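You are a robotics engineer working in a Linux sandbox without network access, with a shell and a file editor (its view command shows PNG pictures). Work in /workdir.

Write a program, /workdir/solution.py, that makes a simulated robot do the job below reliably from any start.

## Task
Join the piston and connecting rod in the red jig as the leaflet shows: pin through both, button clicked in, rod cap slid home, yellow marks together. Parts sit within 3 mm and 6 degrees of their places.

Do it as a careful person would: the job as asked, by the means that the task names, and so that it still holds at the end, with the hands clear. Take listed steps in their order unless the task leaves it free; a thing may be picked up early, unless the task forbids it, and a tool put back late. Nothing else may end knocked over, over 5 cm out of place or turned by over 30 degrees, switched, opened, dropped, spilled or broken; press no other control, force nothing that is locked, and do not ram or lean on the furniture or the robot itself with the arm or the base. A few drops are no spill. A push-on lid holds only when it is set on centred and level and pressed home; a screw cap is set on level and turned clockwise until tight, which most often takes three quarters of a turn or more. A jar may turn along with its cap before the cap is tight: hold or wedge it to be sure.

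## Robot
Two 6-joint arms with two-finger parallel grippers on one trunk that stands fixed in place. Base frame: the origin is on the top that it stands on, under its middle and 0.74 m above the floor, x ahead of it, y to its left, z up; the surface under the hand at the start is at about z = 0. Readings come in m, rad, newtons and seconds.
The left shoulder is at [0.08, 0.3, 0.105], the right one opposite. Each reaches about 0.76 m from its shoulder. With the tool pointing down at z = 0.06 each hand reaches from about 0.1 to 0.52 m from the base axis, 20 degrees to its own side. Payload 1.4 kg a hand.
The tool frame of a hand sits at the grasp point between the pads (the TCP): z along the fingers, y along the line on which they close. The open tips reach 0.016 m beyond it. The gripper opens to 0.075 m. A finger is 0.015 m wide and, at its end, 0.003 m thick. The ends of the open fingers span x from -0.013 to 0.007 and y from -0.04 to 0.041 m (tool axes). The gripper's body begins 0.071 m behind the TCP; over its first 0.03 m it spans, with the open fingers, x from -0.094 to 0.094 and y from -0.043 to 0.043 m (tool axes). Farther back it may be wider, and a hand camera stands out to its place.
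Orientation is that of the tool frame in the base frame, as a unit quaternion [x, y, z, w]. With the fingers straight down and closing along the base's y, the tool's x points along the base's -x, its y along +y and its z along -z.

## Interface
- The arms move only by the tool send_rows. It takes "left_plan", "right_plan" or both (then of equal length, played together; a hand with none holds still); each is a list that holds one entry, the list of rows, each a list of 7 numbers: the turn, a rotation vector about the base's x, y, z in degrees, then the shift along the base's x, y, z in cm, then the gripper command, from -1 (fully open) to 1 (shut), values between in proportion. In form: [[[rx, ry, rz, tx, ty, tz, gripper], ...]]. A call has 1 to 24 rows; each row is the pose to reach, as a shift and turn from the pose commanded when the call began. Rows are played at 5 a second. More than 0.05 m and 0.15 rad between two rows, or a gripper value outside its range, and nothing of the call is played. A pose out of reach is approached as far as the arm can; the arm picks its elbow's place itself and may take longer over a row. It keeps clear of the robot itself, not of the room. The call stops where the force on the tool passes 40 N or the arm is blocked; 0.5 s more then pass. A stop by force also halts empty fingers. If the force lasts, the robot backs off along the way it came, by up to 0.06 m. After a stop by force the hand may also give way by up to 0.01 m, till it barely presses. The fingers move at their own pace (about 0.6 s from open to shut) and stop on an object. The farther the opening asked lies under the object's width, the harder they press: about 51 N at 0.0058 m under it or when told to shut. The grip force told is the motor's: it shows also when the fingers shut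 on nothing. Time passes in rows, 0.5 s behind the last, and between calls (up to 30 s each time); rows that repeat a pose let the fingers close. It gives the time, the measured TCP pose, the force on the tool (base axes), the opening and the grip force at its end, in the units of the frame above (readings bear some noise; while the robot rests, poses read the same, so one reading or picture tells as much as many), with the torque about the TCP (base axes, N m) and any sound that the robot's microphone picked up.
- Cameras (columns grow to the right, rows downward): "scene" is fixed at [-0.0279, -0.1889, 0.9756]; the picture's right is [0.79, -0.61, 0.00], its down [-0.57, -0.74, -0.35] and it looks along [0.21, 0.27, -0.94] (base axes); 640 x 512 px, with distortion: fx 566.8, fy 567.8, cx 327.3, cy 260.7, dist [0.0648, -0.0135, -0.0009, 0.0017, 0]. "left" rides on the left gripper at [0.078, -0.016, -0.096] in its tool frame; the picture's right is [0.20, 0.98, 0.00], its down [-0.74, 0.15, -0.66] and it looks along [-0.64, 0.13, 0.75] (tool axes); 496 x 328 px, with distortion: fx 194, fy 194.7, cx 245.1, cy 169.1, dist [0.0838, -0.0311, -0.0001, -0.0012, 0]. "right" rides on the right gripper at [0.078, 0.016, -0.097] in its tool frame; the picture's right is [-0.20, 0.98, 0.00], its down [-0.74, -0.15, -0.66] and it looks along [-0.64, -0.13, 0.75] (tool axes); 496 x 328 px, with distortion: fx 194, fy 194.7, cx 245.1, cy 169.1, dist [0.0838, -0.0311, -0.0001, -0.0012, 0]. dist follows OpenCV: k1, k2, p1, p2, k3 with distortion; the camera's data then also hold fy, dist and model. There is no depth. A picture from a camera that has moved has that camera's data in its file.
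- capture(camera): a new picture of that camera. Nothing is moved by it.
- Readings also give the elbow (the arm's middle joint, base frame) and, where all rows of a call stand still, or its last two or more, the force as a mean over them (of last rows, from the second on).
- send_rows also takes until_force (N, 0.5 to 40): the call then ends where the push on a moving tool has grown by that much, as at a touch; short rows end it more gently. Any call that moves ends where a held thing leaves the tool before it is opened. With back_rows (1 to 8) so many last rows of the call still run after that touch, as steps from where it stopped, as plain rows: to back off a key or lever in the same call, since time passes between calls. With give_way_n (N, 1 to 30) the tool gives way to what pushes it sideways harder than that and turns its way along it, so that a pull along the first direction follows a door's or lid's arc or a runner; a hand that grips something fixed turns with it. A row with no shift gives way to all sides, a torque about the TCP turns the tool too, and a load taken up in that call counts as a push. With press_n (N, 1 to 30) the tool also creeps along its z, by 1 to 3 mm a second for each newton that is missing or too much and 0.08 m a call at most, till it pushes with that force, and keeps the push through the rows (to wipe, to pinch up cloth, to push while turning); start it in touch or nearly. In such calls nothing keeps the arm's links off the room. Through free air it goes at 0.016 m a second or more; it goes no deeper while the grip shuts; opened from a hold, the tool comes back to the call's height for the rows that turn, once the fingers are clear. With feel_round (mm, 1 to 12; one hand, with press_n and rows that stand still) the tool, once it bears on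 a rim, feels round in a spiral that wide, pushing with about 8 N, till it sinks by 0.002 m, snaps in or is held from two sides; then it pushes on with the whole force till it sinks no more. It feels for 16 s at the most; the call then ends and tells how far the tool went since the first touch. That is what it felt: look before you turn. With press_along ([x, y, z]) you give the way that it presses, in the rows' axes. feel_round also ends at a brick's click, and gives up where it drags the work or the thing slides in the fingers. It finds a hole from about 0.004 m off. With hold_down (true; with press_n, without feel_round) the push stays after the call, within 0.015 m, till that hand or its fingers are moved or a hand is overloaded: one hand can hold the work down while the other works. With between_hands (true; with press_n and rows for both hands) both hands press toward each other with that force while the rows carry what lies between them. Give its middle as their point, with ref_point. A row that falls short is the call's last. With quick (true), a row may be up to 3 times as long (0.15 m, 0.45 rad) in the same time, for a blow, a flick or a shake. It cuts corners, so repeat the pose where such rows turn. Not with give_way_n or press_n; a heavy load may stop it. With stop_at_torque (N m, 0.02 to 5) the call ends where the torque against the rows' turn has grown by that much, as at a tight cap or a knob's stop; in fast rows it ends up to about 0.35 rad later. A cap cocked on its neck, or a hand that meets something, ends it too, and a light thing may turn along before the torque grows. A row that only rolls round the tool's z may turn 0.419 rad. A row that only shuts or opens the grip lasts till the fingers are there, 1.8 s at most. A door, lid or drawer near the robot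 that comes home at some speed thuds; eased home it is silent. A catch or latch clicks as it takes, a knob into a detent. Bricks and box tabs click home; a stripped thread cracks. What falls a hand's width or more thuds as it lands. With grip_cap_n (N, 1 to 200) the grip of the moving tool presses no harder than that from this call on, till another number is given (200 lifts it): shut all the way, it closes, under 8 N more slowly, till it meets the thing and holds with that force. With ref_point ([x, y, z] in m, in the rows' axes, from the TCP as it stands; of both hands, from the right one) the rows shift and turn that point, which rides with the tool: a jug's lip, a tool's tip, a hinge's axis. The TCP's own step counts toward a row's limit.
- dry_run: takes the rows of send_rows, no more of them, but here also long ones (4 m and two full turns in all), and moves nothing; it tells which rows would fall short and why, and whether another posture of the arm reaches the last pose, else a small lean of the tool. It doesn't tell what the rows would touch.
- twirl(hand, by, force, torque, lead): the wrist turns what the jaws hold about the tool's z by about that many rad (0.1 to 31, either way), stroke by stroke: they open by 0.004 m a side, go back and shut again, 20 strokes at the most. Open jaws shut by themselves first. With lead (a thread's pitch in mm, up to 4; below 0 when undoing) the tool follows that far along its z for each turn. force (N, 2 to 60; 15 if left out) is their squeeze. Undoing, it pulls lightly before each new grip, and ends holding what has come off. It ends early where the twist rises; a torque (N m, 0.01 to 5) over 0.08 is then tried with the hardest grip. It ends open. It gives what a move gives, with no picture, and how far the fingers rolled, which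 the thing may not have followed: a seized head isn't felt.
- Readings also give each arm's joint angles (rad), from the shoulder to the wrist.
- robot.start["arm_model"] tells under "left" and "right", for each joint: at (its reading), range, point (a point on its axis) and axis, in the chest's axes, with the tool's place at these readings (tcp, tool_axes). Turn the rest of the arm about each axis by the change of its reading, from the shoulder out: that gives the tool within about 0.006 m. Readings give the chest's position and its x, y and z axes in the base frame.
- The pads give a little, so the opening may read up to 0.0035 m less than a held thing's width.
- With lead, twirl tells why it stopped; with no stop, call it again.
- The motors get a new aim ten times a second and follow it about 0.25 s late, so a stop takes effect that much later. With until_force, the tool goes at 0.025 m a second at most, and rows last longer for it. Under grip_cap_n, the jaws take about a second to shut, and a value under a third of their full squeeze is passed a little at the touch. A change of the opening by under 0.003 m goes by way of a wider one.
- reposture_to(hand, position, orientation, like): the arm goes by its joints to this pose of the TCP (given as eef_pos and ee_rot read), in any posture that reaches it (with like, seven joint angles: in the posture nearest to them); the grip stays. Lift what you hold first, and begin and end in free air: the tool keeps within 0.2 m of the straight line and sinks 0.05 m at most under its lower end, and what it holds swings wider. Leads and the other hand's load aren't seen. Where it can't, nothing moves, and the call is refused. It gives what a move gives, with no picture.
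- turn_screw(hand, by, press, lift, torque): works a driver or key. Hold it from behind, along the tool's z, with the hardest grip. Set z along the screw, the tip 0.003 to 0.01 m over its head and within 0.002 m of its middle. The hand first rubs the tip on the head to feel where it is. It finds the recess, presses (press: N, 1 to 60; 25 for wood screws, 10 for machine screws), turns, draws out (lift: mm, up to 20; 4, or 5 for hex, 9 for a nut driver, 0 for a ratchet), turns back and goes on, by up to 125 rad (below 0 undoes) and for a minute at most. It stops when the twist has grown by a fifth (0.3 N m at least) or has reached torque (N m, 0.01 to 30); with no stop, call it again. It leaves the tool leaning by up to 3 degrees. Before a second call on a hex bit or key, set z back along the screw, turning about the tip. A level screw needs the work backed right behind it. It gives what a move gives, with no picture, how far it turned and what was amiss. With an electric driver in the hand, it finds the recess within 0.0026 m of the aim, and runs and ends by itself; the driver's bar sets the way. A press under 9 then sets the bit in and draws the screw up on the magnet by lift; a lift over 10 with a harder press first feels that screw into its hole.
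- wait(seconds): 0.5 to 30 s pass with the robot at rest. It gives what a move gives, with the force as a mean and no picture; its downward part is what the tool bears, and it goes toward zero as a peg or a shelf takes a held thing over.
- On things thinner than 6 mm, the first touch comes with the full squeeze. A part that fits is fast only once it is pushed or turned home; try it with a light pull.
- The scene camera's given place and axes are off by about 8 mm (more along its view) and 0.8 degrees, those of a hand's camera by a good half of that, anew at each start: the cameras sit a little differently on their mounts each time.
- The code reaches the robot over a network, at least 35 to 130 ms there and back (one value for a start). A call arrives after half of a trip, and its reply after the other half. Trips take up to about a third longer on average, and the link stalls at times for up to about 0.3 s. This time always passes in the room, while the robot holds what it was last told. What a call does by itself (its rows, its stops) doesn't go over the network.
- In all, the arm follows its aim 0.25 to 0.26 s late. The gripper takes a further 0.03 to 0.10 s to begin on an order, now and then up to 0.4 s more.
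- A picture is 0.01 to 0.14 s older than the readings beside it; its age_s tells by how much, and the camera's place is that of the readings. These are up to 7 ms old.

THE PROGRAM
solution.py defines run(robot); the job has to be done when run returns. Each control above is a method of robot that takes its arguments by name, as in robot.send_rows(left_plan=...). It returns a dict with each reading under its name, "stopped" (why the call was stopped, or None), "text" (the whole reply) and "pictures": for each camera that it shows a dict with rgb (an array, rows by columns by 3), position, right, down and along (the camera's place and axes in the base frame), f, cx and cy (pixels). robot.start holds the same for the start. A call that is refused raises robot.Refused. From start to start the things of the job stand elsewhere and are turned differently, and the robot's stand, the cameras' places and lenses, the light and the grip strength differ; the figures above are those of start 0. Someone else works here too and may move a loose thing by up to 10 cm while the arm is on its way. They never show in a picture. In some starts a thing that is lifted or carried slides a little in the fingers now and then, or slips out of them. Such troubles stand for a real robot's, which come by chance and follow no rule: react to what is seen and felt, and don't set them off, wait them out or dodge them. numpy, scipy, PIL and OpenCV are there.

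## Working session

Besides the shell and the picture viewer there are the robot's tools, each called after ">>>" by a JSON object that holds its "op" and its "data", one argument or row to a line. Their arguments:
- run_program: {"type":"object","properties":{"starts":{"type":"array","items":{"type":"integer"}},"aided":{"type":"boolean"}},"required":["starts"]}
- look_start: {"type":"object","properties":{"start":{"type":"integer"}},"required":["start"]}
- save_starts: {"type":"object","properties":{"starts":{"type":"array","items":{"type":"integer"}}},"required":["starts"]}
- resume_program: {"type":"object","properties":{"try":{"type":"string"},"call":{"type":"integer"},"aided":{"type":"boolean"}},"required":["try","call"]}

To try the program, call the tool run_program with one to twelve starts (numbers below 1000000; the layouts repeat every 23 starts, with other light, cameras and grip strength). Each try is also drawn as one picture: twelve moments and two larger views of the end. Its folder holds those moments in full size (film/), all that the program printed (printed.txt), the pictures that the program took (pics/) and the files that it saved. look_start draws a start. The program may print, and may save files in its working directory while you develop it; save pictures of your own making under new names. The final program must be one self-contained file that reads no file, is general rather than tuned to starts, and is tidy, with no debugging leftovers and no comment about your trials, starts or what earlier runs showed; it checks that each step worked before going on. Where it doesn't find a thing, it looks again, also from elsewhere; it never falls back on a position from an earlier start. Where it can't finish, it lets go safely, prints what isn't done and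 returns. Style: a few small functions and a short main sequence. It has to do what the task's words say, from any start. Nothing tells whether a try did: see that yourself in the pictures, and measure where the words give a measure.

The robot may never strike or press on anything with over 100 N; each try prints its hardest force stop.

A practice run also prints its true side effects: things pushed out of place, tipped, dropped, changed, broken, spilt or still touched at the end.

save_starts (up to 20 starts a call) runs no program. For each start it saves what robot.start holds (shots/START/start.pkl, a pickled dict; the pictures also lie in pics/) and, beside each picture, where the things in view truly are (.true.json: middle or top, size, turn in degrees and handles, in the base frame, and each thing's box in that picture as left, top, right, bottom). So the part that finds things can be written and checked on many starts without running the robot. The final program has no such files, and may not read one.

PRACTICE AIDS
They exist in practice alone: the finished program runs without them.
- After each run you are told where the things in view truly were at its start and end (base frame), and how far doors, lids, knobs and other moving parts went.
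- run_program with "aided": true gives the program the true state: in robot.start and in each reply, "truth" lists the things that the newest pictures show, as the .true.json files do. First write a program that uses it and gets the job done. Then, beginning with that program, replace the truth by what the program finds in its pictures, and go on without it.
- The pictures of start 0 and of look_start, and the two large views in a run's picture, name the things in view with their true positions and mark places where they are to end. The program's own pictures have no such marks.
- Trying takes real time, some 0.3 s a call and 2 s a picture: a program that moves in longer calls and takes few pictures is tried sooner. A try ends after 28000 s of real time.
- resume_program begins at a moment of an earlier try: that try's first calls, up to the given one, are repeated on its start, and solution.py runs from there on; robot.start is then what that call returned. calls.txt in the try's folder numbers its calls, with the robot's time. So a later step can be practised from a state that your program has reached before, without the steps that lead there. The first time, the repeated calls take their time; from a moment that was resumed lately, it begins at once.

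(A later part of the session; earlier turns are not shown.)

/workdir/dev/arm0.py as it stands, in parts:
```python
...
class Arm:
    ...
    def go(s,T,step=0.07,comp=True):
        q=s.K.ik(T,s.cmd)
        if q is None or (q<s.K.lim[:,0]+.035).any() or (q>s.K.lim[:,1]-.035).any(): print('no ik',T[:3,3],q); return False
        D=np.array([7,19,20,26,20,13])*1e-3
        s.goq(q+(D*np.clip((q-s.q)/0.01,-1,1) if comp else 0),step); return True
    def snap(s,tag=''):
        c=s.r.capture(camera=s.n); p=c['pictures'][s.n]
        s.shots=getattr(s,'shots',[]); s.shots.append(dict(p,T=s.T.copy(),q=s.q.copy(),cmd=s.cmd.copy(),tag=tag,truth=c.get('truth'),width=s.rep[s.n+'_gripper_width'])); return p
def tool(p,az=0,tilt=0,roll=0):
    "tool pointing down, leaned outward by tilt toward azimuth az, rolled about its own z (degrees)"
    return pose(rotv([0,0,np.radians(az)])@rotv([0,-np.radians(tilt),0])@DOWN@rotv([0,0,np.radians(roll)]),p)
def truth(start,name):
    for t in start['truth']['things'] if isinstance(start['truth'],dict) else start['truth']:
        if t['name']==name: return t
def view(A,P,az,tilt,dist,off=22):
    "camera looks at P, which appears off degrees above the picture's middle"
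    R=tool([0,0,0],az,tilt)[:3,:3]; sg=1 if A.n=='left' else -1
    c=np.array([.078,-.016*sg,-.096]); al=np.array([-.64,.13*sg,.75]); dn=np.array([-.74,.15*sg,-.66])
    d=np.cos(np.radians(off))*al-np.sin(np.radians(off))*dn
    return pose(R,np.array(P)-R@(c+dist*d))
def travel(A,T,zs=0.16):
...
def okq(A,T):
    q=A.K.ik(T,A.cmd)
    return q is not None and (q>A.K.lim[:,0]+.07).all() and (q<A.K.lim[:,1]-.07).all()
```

View /workdir/v/a.png

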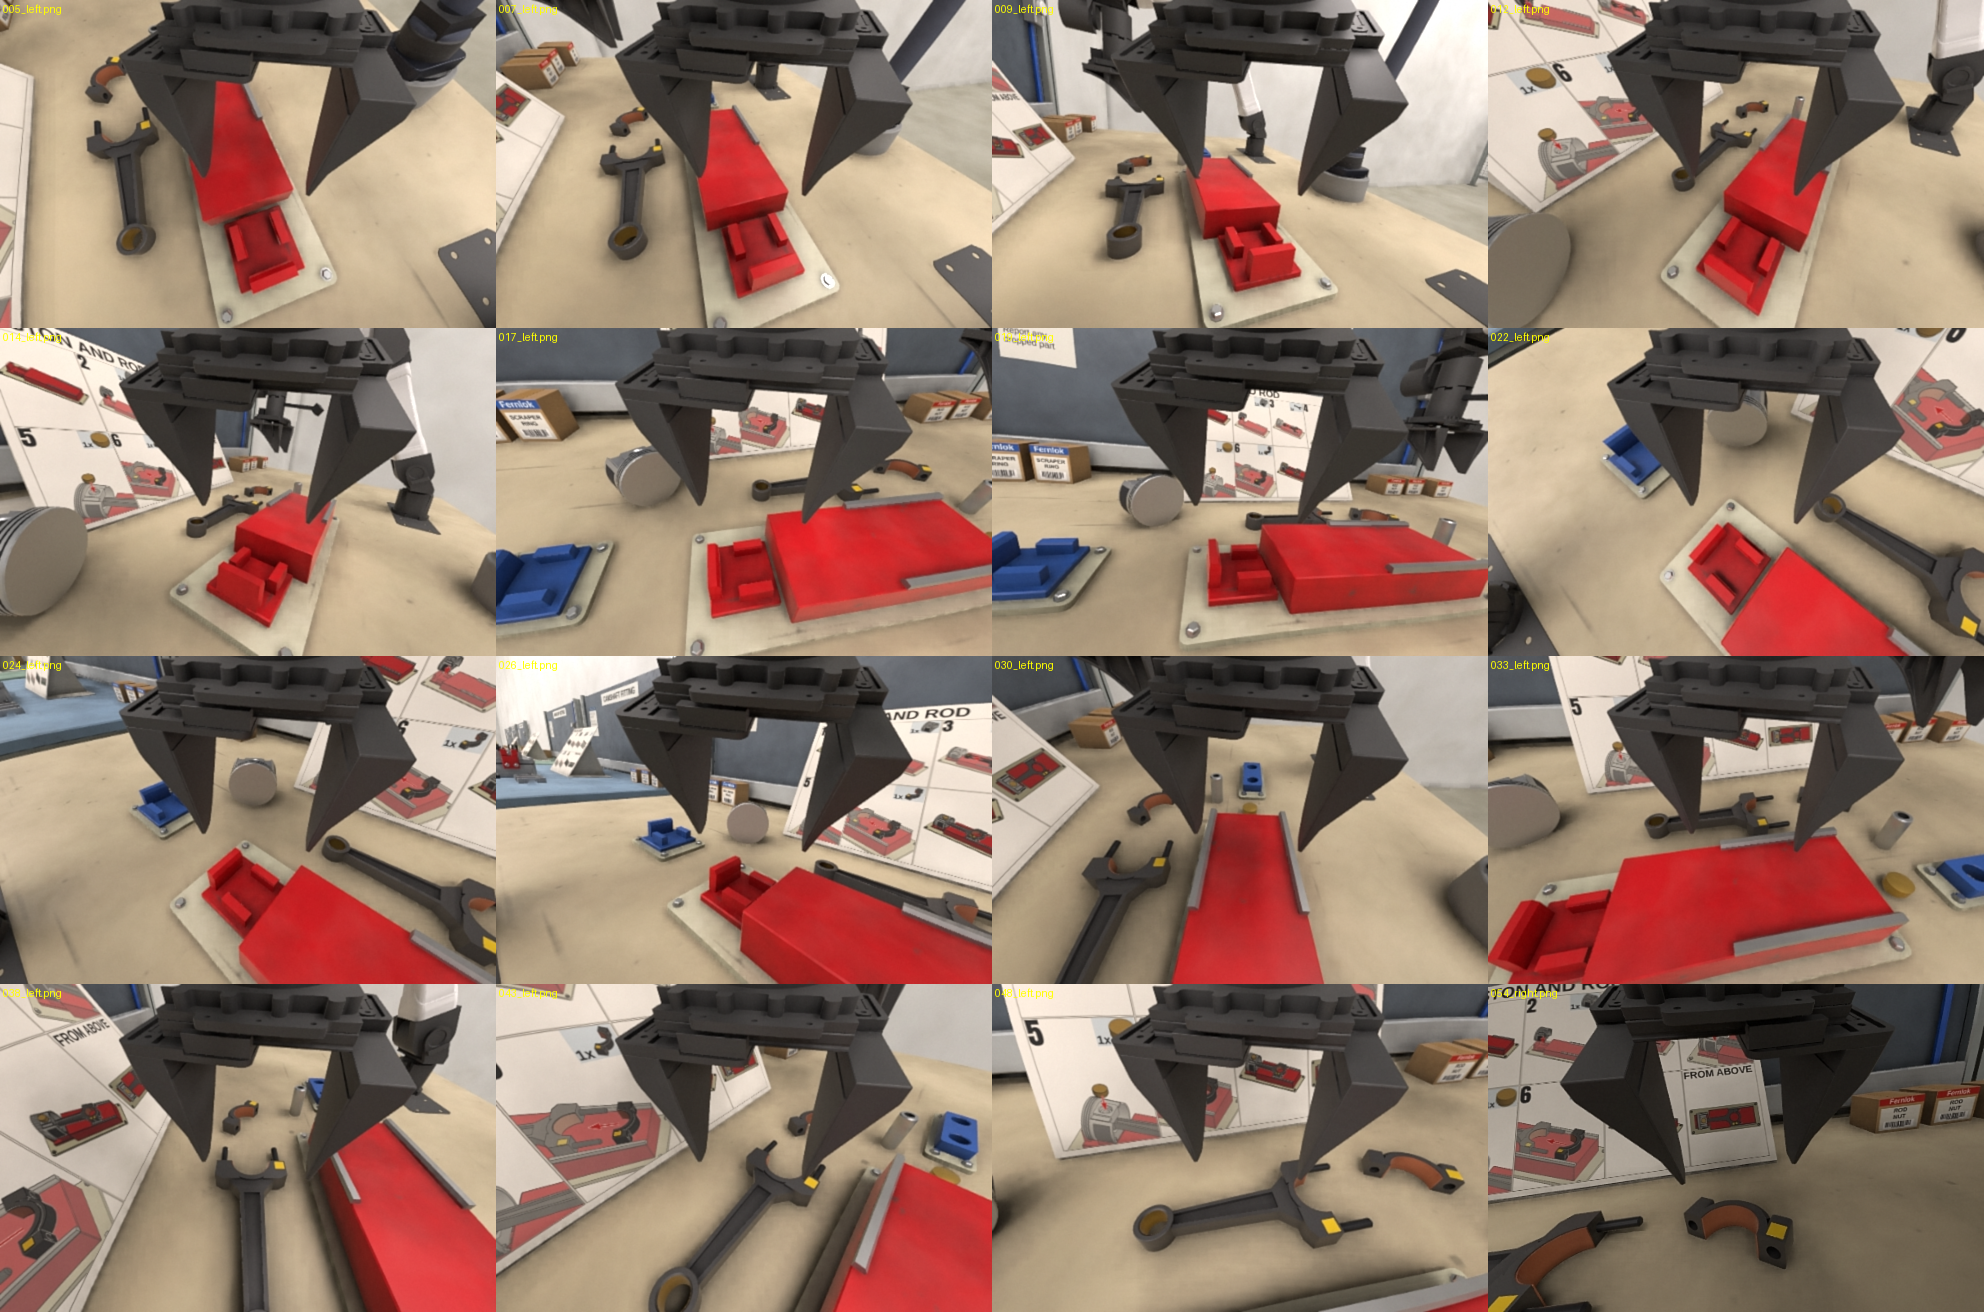

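>>> {"op": "run_program", "data": {
  "starts": [12],
  "aided": true
}}

```text
start 12: the program ran to its end; ended at 152 s after 98 calls; force stops 0; side effects: none; picture: runs/008_start12/film.png
truly, at the start (base frame, m): piston middle [0.402, 0.256, 0.038], turned 36.0 degrees; connecting rod middle [0.378, 0.017, 0.01], turned -88.0 degrees; gudgeon pin middle [0.304, -0.181, 0.024], turned 15.0 degrees; rod cap middle [0.399, -0.152, 0.01], turned -28.0 degrees; pin button middle [0.25, -0.15, 0.008], turned -148.0 degrees; rod nut carton middle [0.613, -0.399, 0.027], turned -88.0 degrees; scraper ring carton middle [0.623, 0.489, 0.04], turned -96.0 degrees; leaflet middle [0.588, 0.014, 0.133], turned -86.0 degrees; rod nut carton middle [0.608, -0.575, 0.027], turned -86.0 degrees; scraper ring carton middle [0.623, 0.582, 0.04], turned -86.0 degrees; scraper ring carton middle [0.62, 0.675, 0.04], turned -87.0 degrees
truly, at the end (base frame, m): piston middle [0.402, 0.256, 0.038], turned 36.0 degrees; connecting rod middle [0.378, 0.017, 0.01], turned -88.0 degrees; gudgeon pin middle [0.304, -0.181, 0.024], turned 15.0 degrees; rod cap middle [0.399, -0.152, 0.01], turned -28.0 degrees; leaflet middle [0.588, 0.014, 0.133], turned -86.0 degrees; scraper ring carton middle [0.623, 0.489, 0.04], turned -96.0 degrees; scraper ring carton middle [0.623, 0.582, 0.04], turned -86.0 degrees
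```

```bash
cd /workdir; cat > dev/crop.py <<'E'
import sys,pickle,numpy as np,cv2
def proj(p,X):
    X=np.atleast_2d(X)-p['position']; x=X@p['right']/(X@p['along']); y=X@p['down']/(X@p['along'])
    k1,k2,p1,p2,k3=p['dist']; r=x*x+y*y; s=1+k1*r+k2*r*r
    return np.c_[p['f']*(x*s+2*p1*x*y+p2*(r+2*x*x))+p['cx'],p['fy']*(y*s+p1*(r+2*y*y)+2*p2*x*y)+p['cy']]
def crops(shots,out,half=50,sc=4,cols=5):
    ims=[]
    for i,p in shots:
        u,v=proj(p,np.array(p['tag'][0]))[0]
        im=cv2.getRectSubPix(p['rgb'],(2*half,2*half),(round(u)+.5,round(v)+.5)).astype(float)
        im=np.clip(im*170/np.median(p['rgb'][:160].max(2)),0,255).astype(np.uint8)
        im=cv2.resize(im[::-1,::-1,::-1],None,fx=sc,fy=sc,interpolation=cv2.INTER_CUBIC)
        cv2.putText(im,f'{i} {p["tag"][1:]}',(3,12),0,.45,(0,255,255)); ims.append(im)
    while len(ims)%cols: ims.append(ims[0]*0)
    cv2.imwrite(out,np.vstack([np.hstack(ims[i:i+cols]) for i in range(0,len(ims),cols)]))
E
python3 -c "
import sys; sys.path.insert(0,'dev')
from crop import *
L,R=pickle.load(open('runs/008_start12/shots.pkl','rb')); print(len(L),len(R))
crops(list(enumerate(R))[:15],'v/a.png',48,4)
"
```

```text
15 16
```

View /workdir/v/a.png

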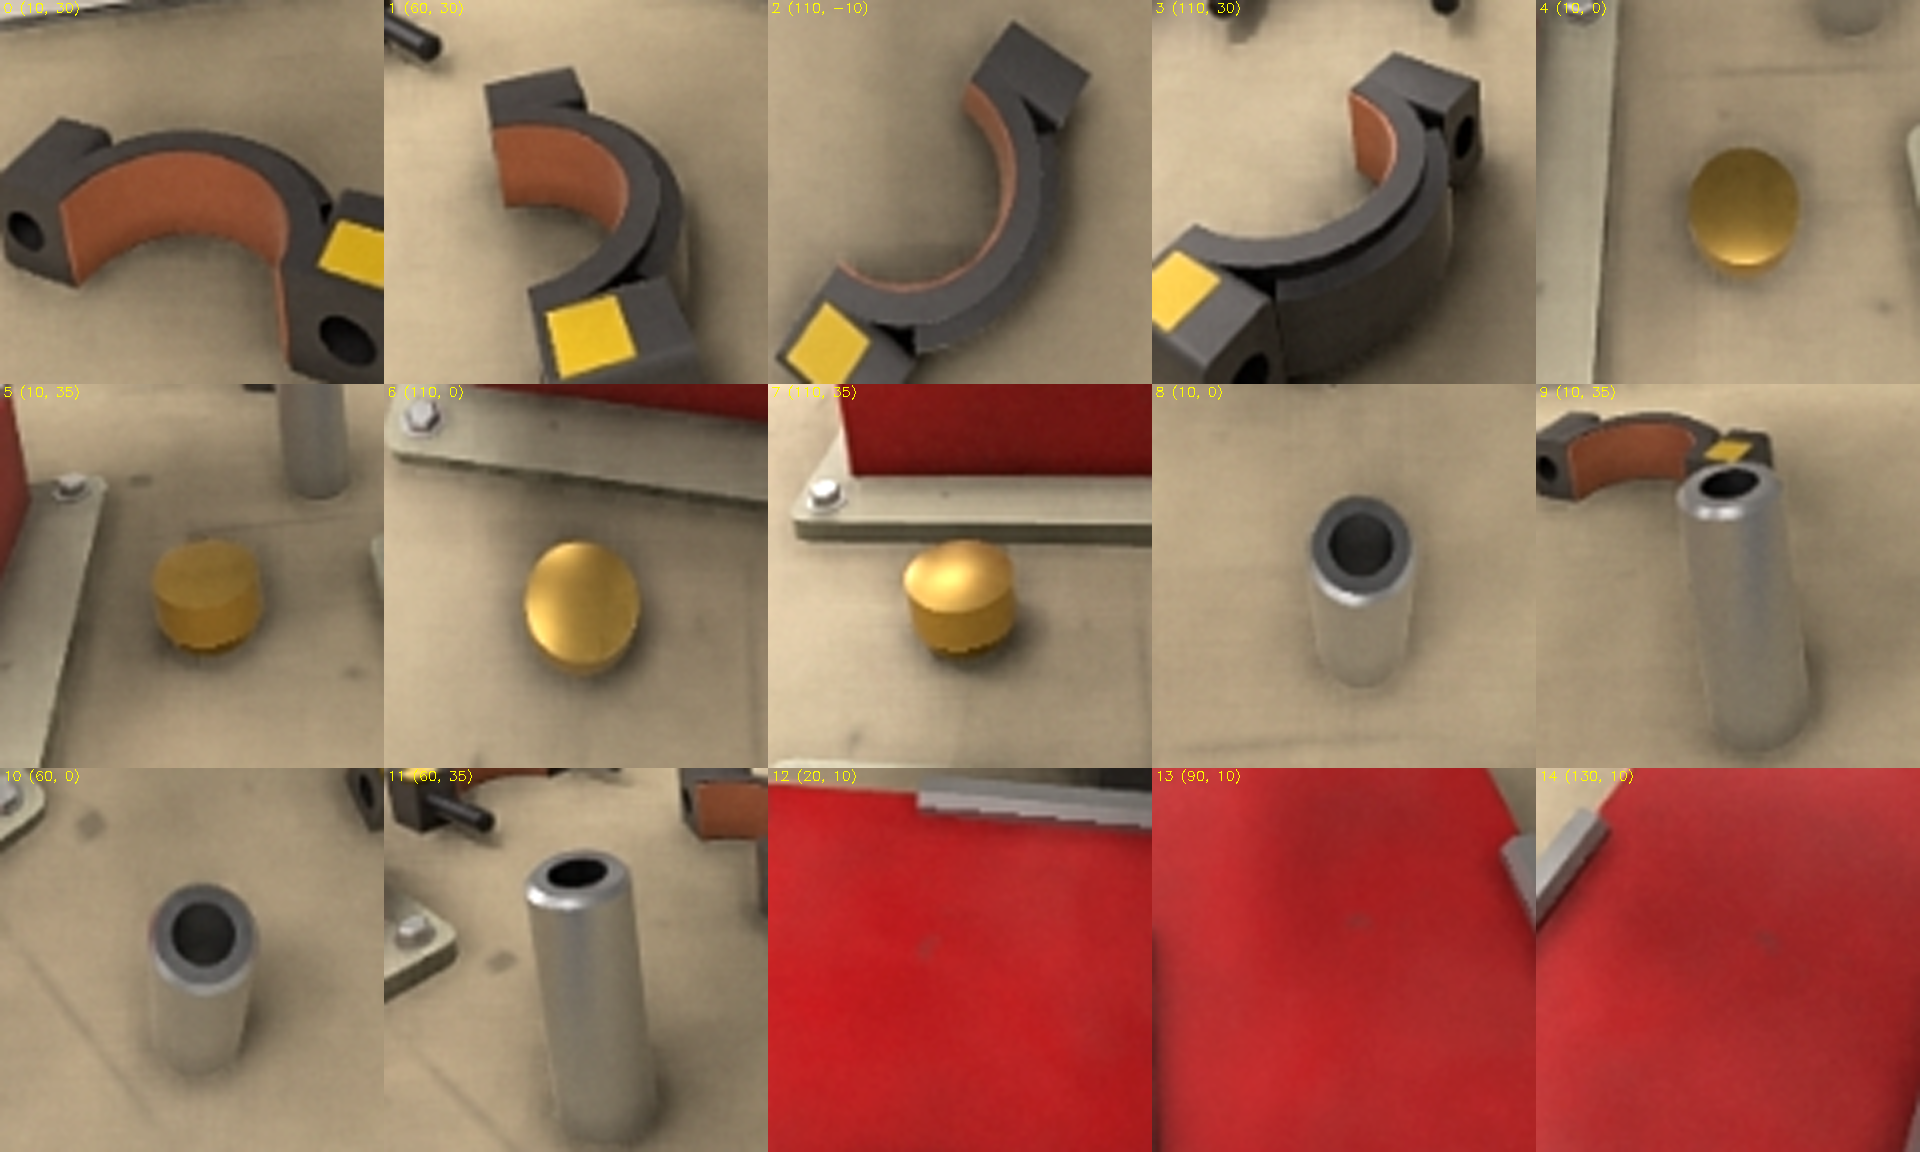

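```bash
cd /workdir; cat > solution.py <<'E'
import sys; sys.path.insert(0,'/workdir/dev')
from arm0 import *
def orbit(A,P,zmin,azs,tilts=(-15,10,35),dmin=0.09):
    for az in azs:
        for tilt in tilts:
            for dist in np.arange(dmin,0.26,0.01):
                T=view(A,P,az,tilt,dist)
                cam=T[:3,3]+T[:3,:3]@[.078,0,-.096]
                if T[2,3]>zmin and cam[2]>zmin+0.03: break
            r=np.hypot(T[0,3]-.06,abs(T[1,3])-.3)
            if T[0,3]<0.47 and okq(A,T) and r>0.15:
                if T[2,3]>0.1 and A.T[2,3]>0.1: A.go(T)
                else: travel(A,T,0.13)
                A.snap((P,az,tilt))
def run(robot):
    L=Arm(robot,'left'); R=Arm(robot,'right')
    c=lambda n: truth(robot.start,n)['centre']
    travel(L,tool([.33,.33,.2],0,20))
    orbit(L,c('piston'),0.11,(-130,-90,-45,0,45,90),(-20,5,30),0.1)
    travel(L,tool([.33,.36,.2],0,20))
    orbit(R,c('pin button'),0.06,(-45,0,45,90),(-10,30))
    if c('gudgeon pin')[2]<.015: orbit(R,c('gudgeon pin'),0.075,(30,80),(-10,10))
    pickle.dump((L.shots,R.shots),open('shots.pkl','wb'))
E
```

```text
(no output)
```

>>> {"op": "run_program", "data": {
  "starts": [1,5],
  "aided": true
}}

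```text
start 1: the program ran to its end; ended at 101 s after 69 calls; force stops 0; side effects: none; picture: runs/009_start1/film.png
truly, at the start (base frame, m): piston middle [0.383, 0.226, 0.038], turned 93.0 degrees; connecting rod middle [0.384, -0.002, 0.01], turned -93.0 degrees; gudgeon pin middle [0.337, 0.027, 0.009], turned 90.0 degrees; rod cap middle [0.336, -0.246, 0.01], turned 0.0 degrees; pin button middle [0.261, -0.326, 0.012], turned 1.0 degrees; rod nut carton middle [0.613, -0.399, 0.027], turned -88.0 degrees; leaflet middle [0.545, 0.022, 0.133], turned -89.0 degrees; scraper ring carton middle [0.623, 0.489, 0.04], turned -96.0 degrees; rod nut carton middle [0.624, -0.487, 0.027], turned -87.0 degrees; rod nut carton middle [0.608, -0.575, 0.027], turned -86.0 degrees; scraper ring carton middle [0.623, 0.582, 0.04], turned -86.0 degrees; scraper ring carton middle [0.62, 0.675, 0.04], turned -87.0 degrees
truly, at the end (base frame, m): piston middle [0.383, 0.226, 0.038], turned 93.0 degrees; connecting rod middle [0.384, -0.002, 0.01], turned -93.0 degrees; gudgeon pin middle [0.337, 0.027, 0.009], turned 90.0 degrees; rod cap middle [0.336, -0.246, 0.01], turned 0.0 degrees; pin button middle [0.261, -0.326, 0.012], turned 1.0 degrees; leaflet middle [0.545, 0.022, 0.133], turned -89.0 degrees; scraper ring carton middle [0.623, 0.489, 0.04], turned -96.0 degrees; scraper ring carton middle [0.623, 0.582, 0.04], turned -86.0 degrees

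start 5: the program ran to its end; ended at 89 s after 63 calls; force stops 0; side effects: none; picture: runs/009_start5/film.png
truly, at the start (base frame, m): piston middle [0.311, 0.329, 0.038], turned 171.0 degrees; connecting rod middle [0.361, 0.013, 0.01], turned -98.0 degrees; gudgeon pin middle [0.323, -0.218, 0.024], turned 25.0 degrees; rod cap middle [0.325, -0.159, 0.01], turned -119.0 degrees; pin button middle [0.187, -0.181, 0.008], turned 31.0 degrees; leaflet middle [0.585, 0.149, 0.133], turned -95.0 degrees; rod nut carton middle [0.613, -0.299, 0.027], turned -88.0 degrees; rod nut carton middle [0.624, -0.387, 0.027], turned -87.0 degrees; scraper ring carton middle [0.623, 0.589, 0.04], turned -96.0 degrees
truly, at the end (base frame, m): piston middle [0.311, 0.329, 0.038], turned 171.0 degrees; connecting rod middle [0.361, 0.013, 0.01], turned -98.0 degrees; gudgeon pin middle [0.323, -0.218, 0.024], turned 25.0 degrees; rod cap middle [0.325, -0.159, 0.01], turned -119.0 degrees; pin button middle [0.187, -0.181, 0.008], turned 31.0 degrees; leaflet middle [0.585, 0.149, 0.133], turned -95.0 degrees; scraper ring carton middle [0.623, 0.589, 0.04], turned -96.0 degrees; rod nut carton middle [0.613, -0.299, 0.027], turned -88.0 degrees
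!! right hand out of reach, approached as far as the arm can row 2 (row 2: the arm would meet the robot's body; short by 0.011 m and 0.0 rad)
!! right hand out of reach, approached as far as the arm can row 7 (row 7: joint 4 at its end (1 is at the shoulder); short by 0.002 m and 0.052 rad)
!! right hand out of reach, approached as far as the arm can row 4 (row 4: joint 4 at its end (1 is at the shoulder); short by 0.004 m and 0.0 rad)
```

```bash
cd /workdir; python3 -c "
import sys; sys.path.insert(0,'dev')
from crop import *
L,R=pickle.load(open('runs/009_start1/shots.pkl','rb')); print(len(L),len(R))
L2,R2=pickle.load(open('runs/009_start5/shots.pkl','rb')); print(len(L2),len(R2))
crops(list(enumerate(L+L2)),'v/a.png',72,2,7)
crops(list(enumerate(R+R2)),'v/b.png',32,4,7)
"
```

```text
12 10
13 8
```

View /workdir/v/a.png

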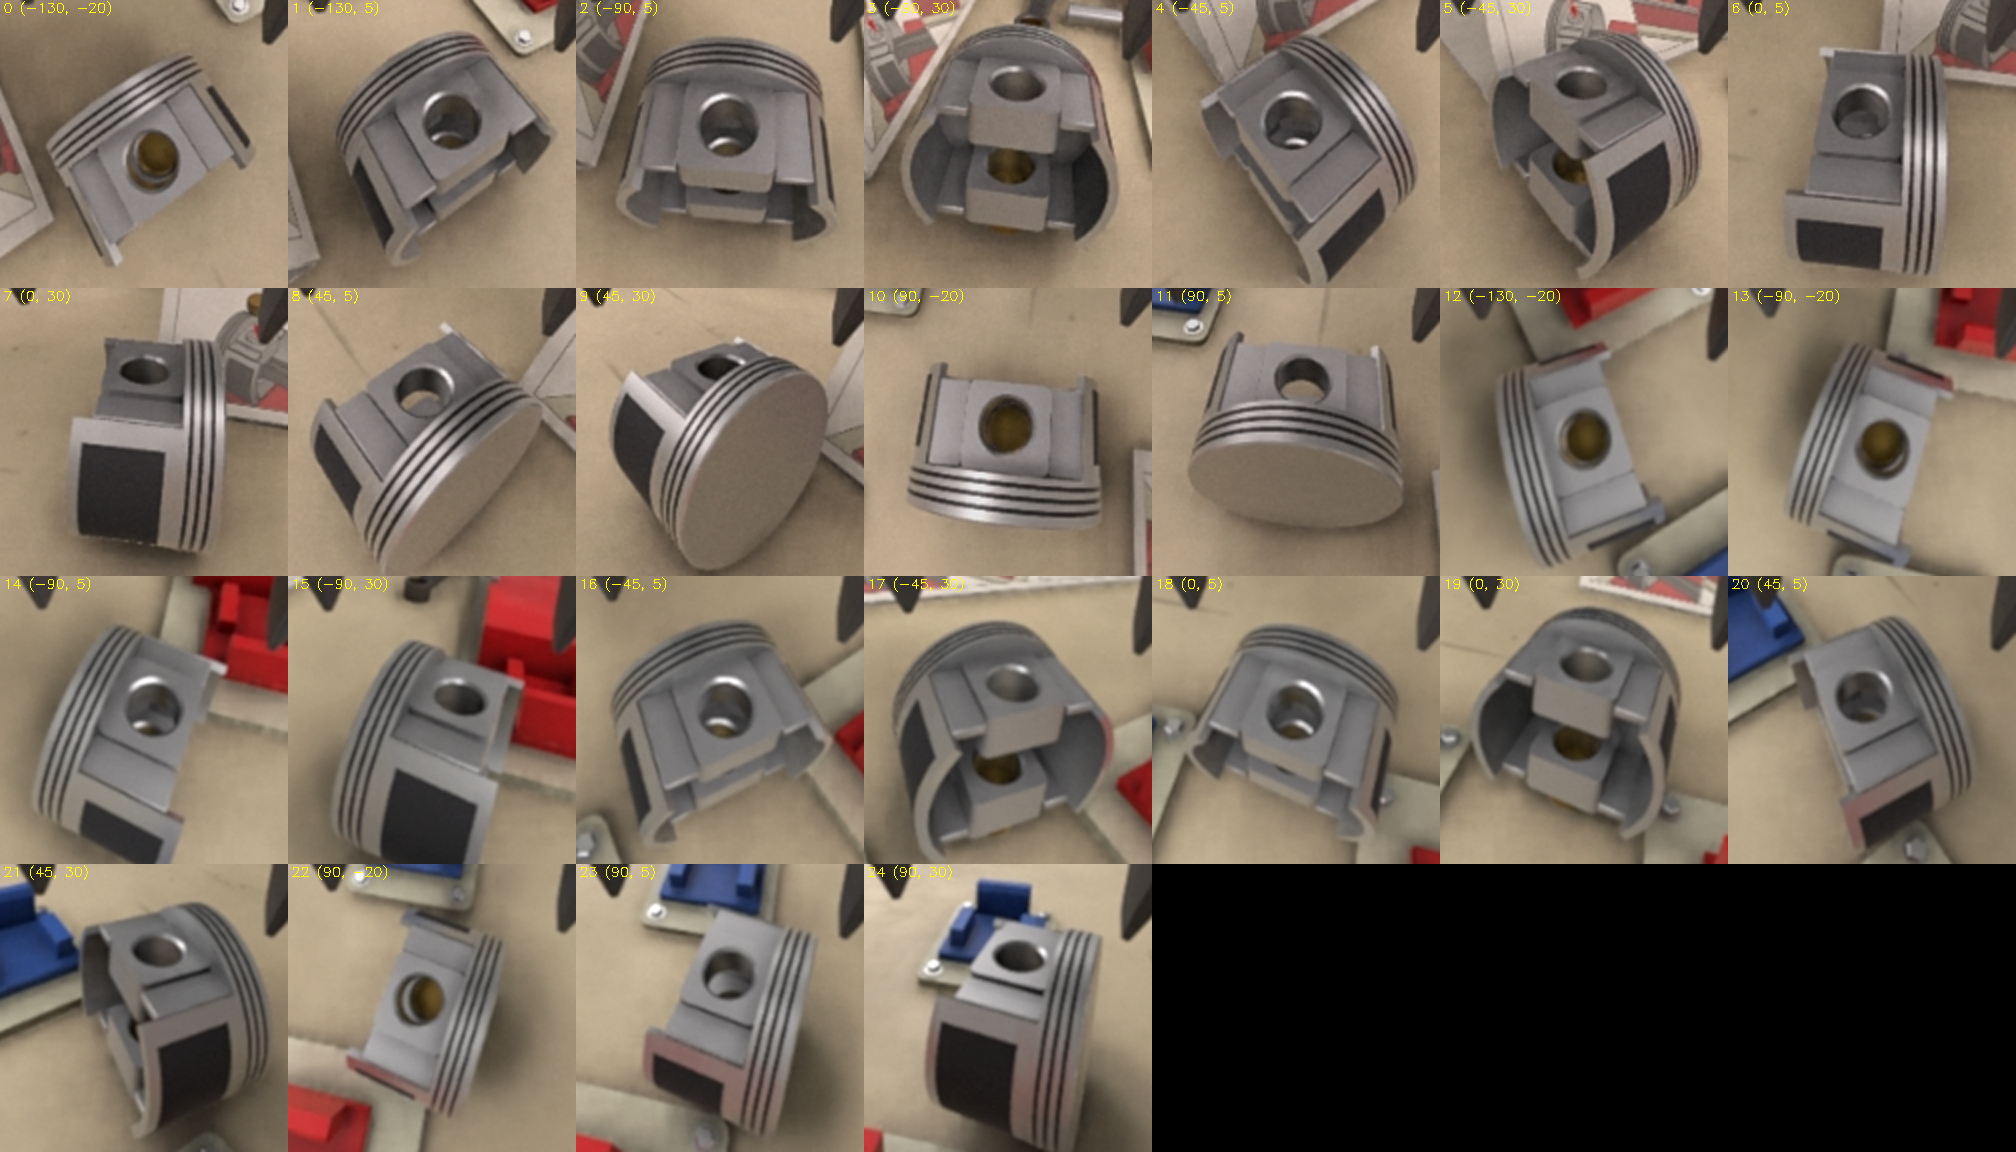

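View /workdir/v/b.png

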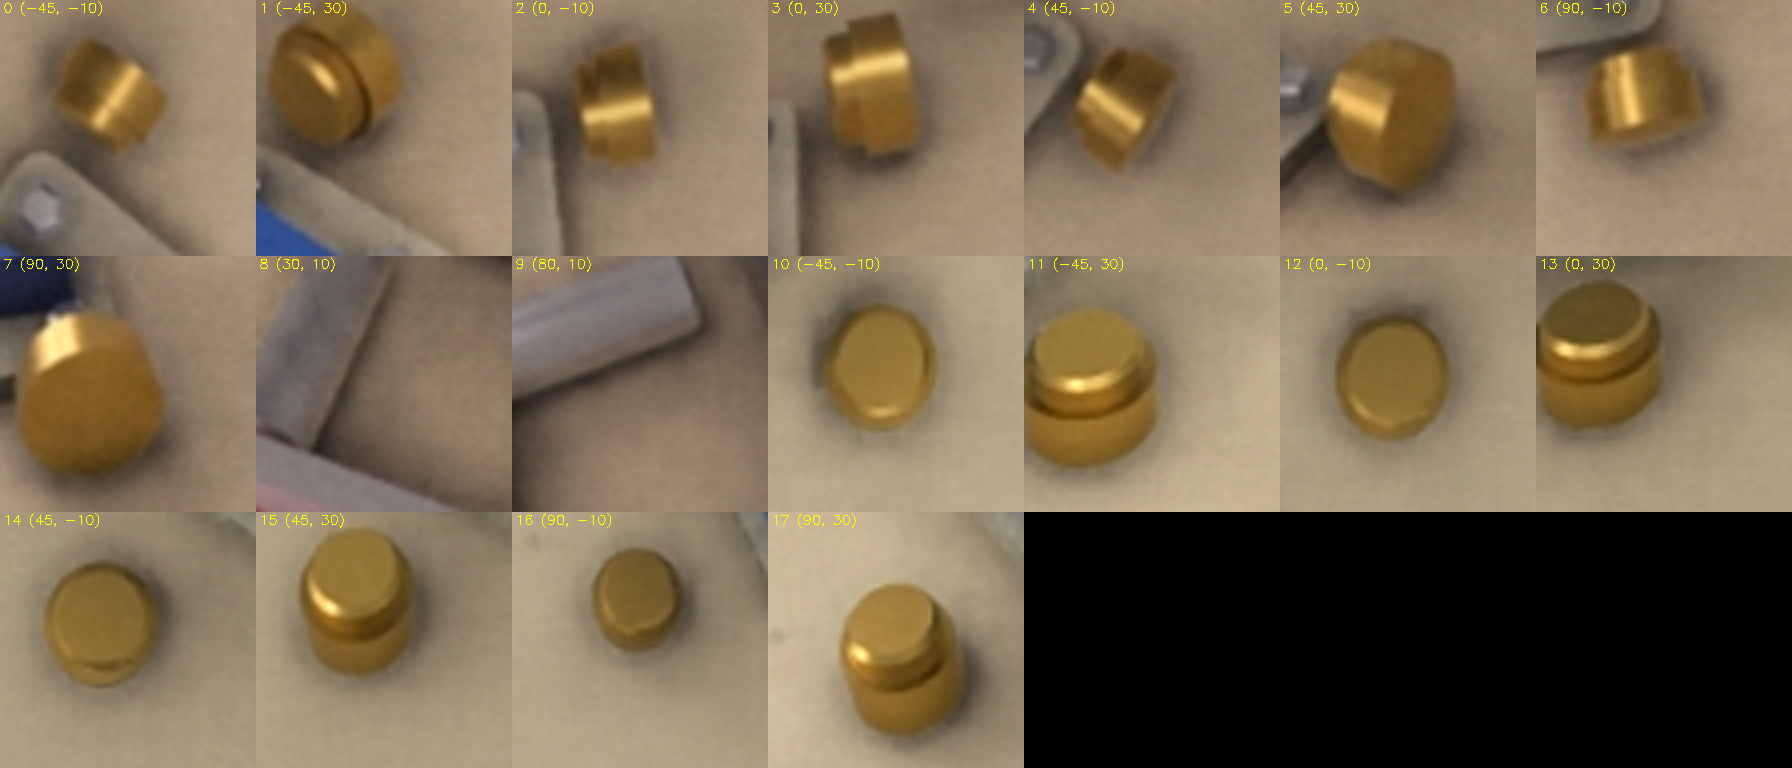

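```bash
cd /workdir
cat > dev/p1_geo.py <<'E'
import itertools

import cv2
import numpy as np
from scipy.optimize import least_squares
from scipy.spatial import ConvexHull, cKDTree
from scipy.spatial.transform import Rotation

MM = 0.001
DEG = np.pi / 180
X, Y, Z = np.eye(3)


# ---------------------------------------------------------------- poses

def unit(v):
    v = np.asarray(v, float)
    return v / (np.linalg.norm(v, axis=-1, keepdims=True) + 1e-12)


def pose(place=(0, 0, 0), turn=(0, 0, 0)):
    """4x4 pose from a place and a rotation vector or matrix."""
    T = np.eye(4)
    turn = np.asarray(turn, float)
    T[:3, :3] = turn if turn.ndim == 2 else cv2.Rodrigues(turn)[0]
    T[:3, 3] = place
    return T


def spin(axis, degrees):
    return pose(turn=unit(axis) * degrees * DEG)


def inv(T):
    return pose(-T[:3, :3].T @ T[:3, 3], T[:3, :3].T)


def carry(T, points):
    return np.asarray(points) @ T[:3, :3].T + T[:3, 3]


def rotvec(R):
    sine = np.array([R[2, 1] - R[1, 2], R[0, 2] - R[2, 0], R[1, 0] - R[0, 1]]) / 2
    size, cosine = np.linalg.norm(sine), (R[0, 0] + R[1, 1] + R[2, 2] - 1) / 2
    if cosine < -0.99:
        return Rotation.from_matrix(R[:3, :3]).as_rotvec()
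    return sine * (np.arctan2(size, cosine) / size if size > 1e-9 else 1)


def gap(A, B):
    """Shift and turn, in the outer axes, that lead from pose A to pose B."""
    return np.r_[B[:3, 3] - A[:3, 3], rotvec(B[:3, :3] @ A[:3, :3].T)]


def moved(T, step):
    """Pose T after a shift and a turn about its own origin, in the outer axes."""
    turn = pose(turn=step[3:])[:3, :3] if len(step) > 3 else np.eye(3)
    return pose(T[:3, 3] + step[:3], turn @ T[:3, :3])


def angle(a, b):
    return np.arccos(np.clip(unit(a) @ unit(b), -1, 1)) / DEG


# ---------------------------------------------------------------- shapes

RED, BLUE, BRASS, DARK, STEEL, PALE, PLAIN = range(7)


class Shape:
    """Union of convex solids (corners, paint) and painted marks (outline, normals, paint), given in mm."""

    def __init__(self, solids, marks=(), step=2.0):
        self.corners = [np.asarray(points, float) * MM for points, _ in solids]
        hulls = [ConvexHull(points) for points in self.corners]
        planes = [np.unique(hull.equations.round(6), axis=0) for hull in hulls]
        self.planes = np.vstack(planes)
        self.first = np.cumsum([0] + [len(p) for p in planes[:-1]])
        self.points = np.vstack(self.corners)
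        self.radius = np.linalg.norm(self.points, axis=1).max()
        rows = [self.solid_edges(hull, paint, step * MM) for hull, (_, paint) in zip(hulls, solids)]
        rows += [self.mark_edges(line, normal, paint, step * MM) for line, normal, paint in marks]
        rows = np.vstack(rows)
        self.at, self.along, self.out, self.face_a, self.face_b = np.split(rows[:, :15], 5, axis=1)
        self.sharp, self.painted, self.paint = rows[:, 15] > 0, rows[:, 15] > 1, rows[:, 16].astype(int)

    def distance(self, points):
        """Signed distance from the shape; beside its edges, a little less."""
        heights = points @ self.planes[:, :3].T + self.planes[:, 3]
        return np.maximum.reduceat(heights, self.first, axis=1).min(axis=1)

    def solid_edges(self, hull, paint, step):
        rows = []
        for i, j in np.ndindex(hull.neighbors.shape):
            k = hull.neighbors[i, j]
            a, b = hull.equations[[i, k], :3]
            if k > i and a @ b < 0.9999:
                p, q = hull.points[np.delete(hull.simplices[i], j)]
                count = max(1, round(np.linalg.norm(q - p) / step))
                rest = [*unit(q - p), *unit(a + b), *a, *b, a @ b < 0.85, paint]
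                rows += [[*(p + (q - p) * (n + 0.5) / count), *rest] for n in range(count)]
        rows = np.array(rows)
        at, a, b = rows[:, :3], rows[:, 9:12], rows[:, 12:15]
        solid = [self.distance(at + 0.2 * MM * way) < 0 for way in (a + b, a - b, b - a)]
        crease = solid[0] & (solid[1] != solid[2])
        return rows[crease | ~(solid[0] | solid[1] | solid[2])]

    @staticmethod
    def mark_edges(line, normal, paint, step):
        """The paint lies to the left of the line, seen from outside."""
        line = np.asarray(line, float) * MM
        normal = np.broadcast_to(normal, line.shape)
        rows = []
        for p, q, a, b in zip(line, line[1:], normal, normal[1:]):
            count = max(1, round(np.linalg.norm(q - p) / step))
            face = unit(a + b)
            rest = [*unit(q - p), *unit(np.cross(q - p, face)), *face, *face, 2, paint]
            rows += [[*(p + (q - p) * (n + 0.5) / count), *rest] for n in range(count)]
        return np.array(rows)

    def hides(self, eye, points):
        """Which of the points lie behind the shape, seen from the eye."""
        normals = self.planes[:, :3].astype(np.float32)
        height = (normals @ eye + self.planes[:, 3] + 0.25 * MM).astype(np.float32)
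        slope = (points - eye).astype(np.float32) @ normals.T
        slope[slope == 0] = 1e-12
        reach = -height / slope
        enter = np.maximum.reduceat(np.where(slope < 0, reach, 0), self.first, axis=1)
        leave = np.minimum.reduceat(np.where(slope > 0, reach, 1), self.first, axis=1)
        return (enter < np.minimum(leave, 1)).any(axis=1)


def box(xs, ys, zs):
    return np.array(list(itertools.product(xs, ys, zs)), float)


def arc(radius, start=0, end=360, count=24, middle=(0, 0)):
    turn = np.linspace(start, end, count + 1) * DEG
    return np.c_[np.cos(turn), np.sin(turn)] * radius + middle


def level(outline, z):
    return np.c_[outline, np.full(len(outline), z)]


def prism(outline, *heights):
    return np.vstack([level(outline, z) for z in heights])


def lathe(*profile, count=24, middle=(0, 0)):
    return np.vstack([level(arc(radius, count=count, middle=middle)[1:], z) for radius, z in profile])


def ring(inner, outer, start, end, heights, count, middle=(0, 0)):
    a, b = arc(inner, start, end, count, middle), arc(outer, start, end, count, middle)
    return [prism(np.vstack([a[i:i + 2], b[i:i + 2]]), *heights) for i in range(count)]


def rectangle(xs, ys):
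    return np.array([(xs[i], ys[j]) for i, j in ((0, 0), (1, 0), (1, 1), (0, 1), (0, 0))], float)


def mirrored(points, axis=1):
    return [points, points * np.where(np.arange(3) == axis, -1, 1)]


def on_x(points):
    """Lays a body that was built along z along x."""
    return np.asarray(points)[..., [2, 0, 1]]
E
cat > dev/lib.py <<'E'
import glob,pickle,json,time,sys,os
for _f in sorted(glob.glob('/workdir/dev/p[0-9]*.py')): exec(compile(open(_f).read(),_f,'exec'))
np.set_printoptions(precision=3,suppress=True,linewidth=170)
E
cat > dev/t3.py <<'E'
from lib import *
def cam(p): return pose(p['position'],np.array([p['right'],p['down'],p['along']]).T)
def ortho(p,z,x0,x1,y0,y1,res=0.0004):
    xs=np.arange(x1,x0,-res); ys=np.arange(y1,y0,-res); G=np.stack(np.meshgrid(ys,xs),-1)[...,::-1]
    P=np.c_[G.reshape(-1,2),np.full(G.size//2,z)]
    from crop import proj
    uv=proj(p,P).reshape(*G.shape).astype(np.float32)
    im=cv2.remap(p['rgb'],uv[...,0],uv[...,1],cv2.INTER_CUBIC)[...,::-1].copy()
    for x in np.arange(np.ceil(x0*50)/50,x1,.02):
        r=int((x1-x)/res); im[r,::4]=255; cv2.putText(im,f'{x*1000:.0f}',(0,r),0,.4,(0,0,0))
    for y in np.arange(np.ceil(y0*50)/50,y1,.02):
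        c=int((y1-y)/res); im[::4,c]=255; cv2.putText(im,f'{y*1000:.0f}',(c,10),0,.4,(0,0,0))
    return im
if __name__=='__main__':
    p=pickle.load(open('../shots/19/start.pkl','rb'))['pictures']['scene']
    cv2.imwrite('../v/a.png',ortho(p,0.02,.17,.44,-.33,.40))
E
cd dev; python3 t3.py
```

```text
(no output)
```

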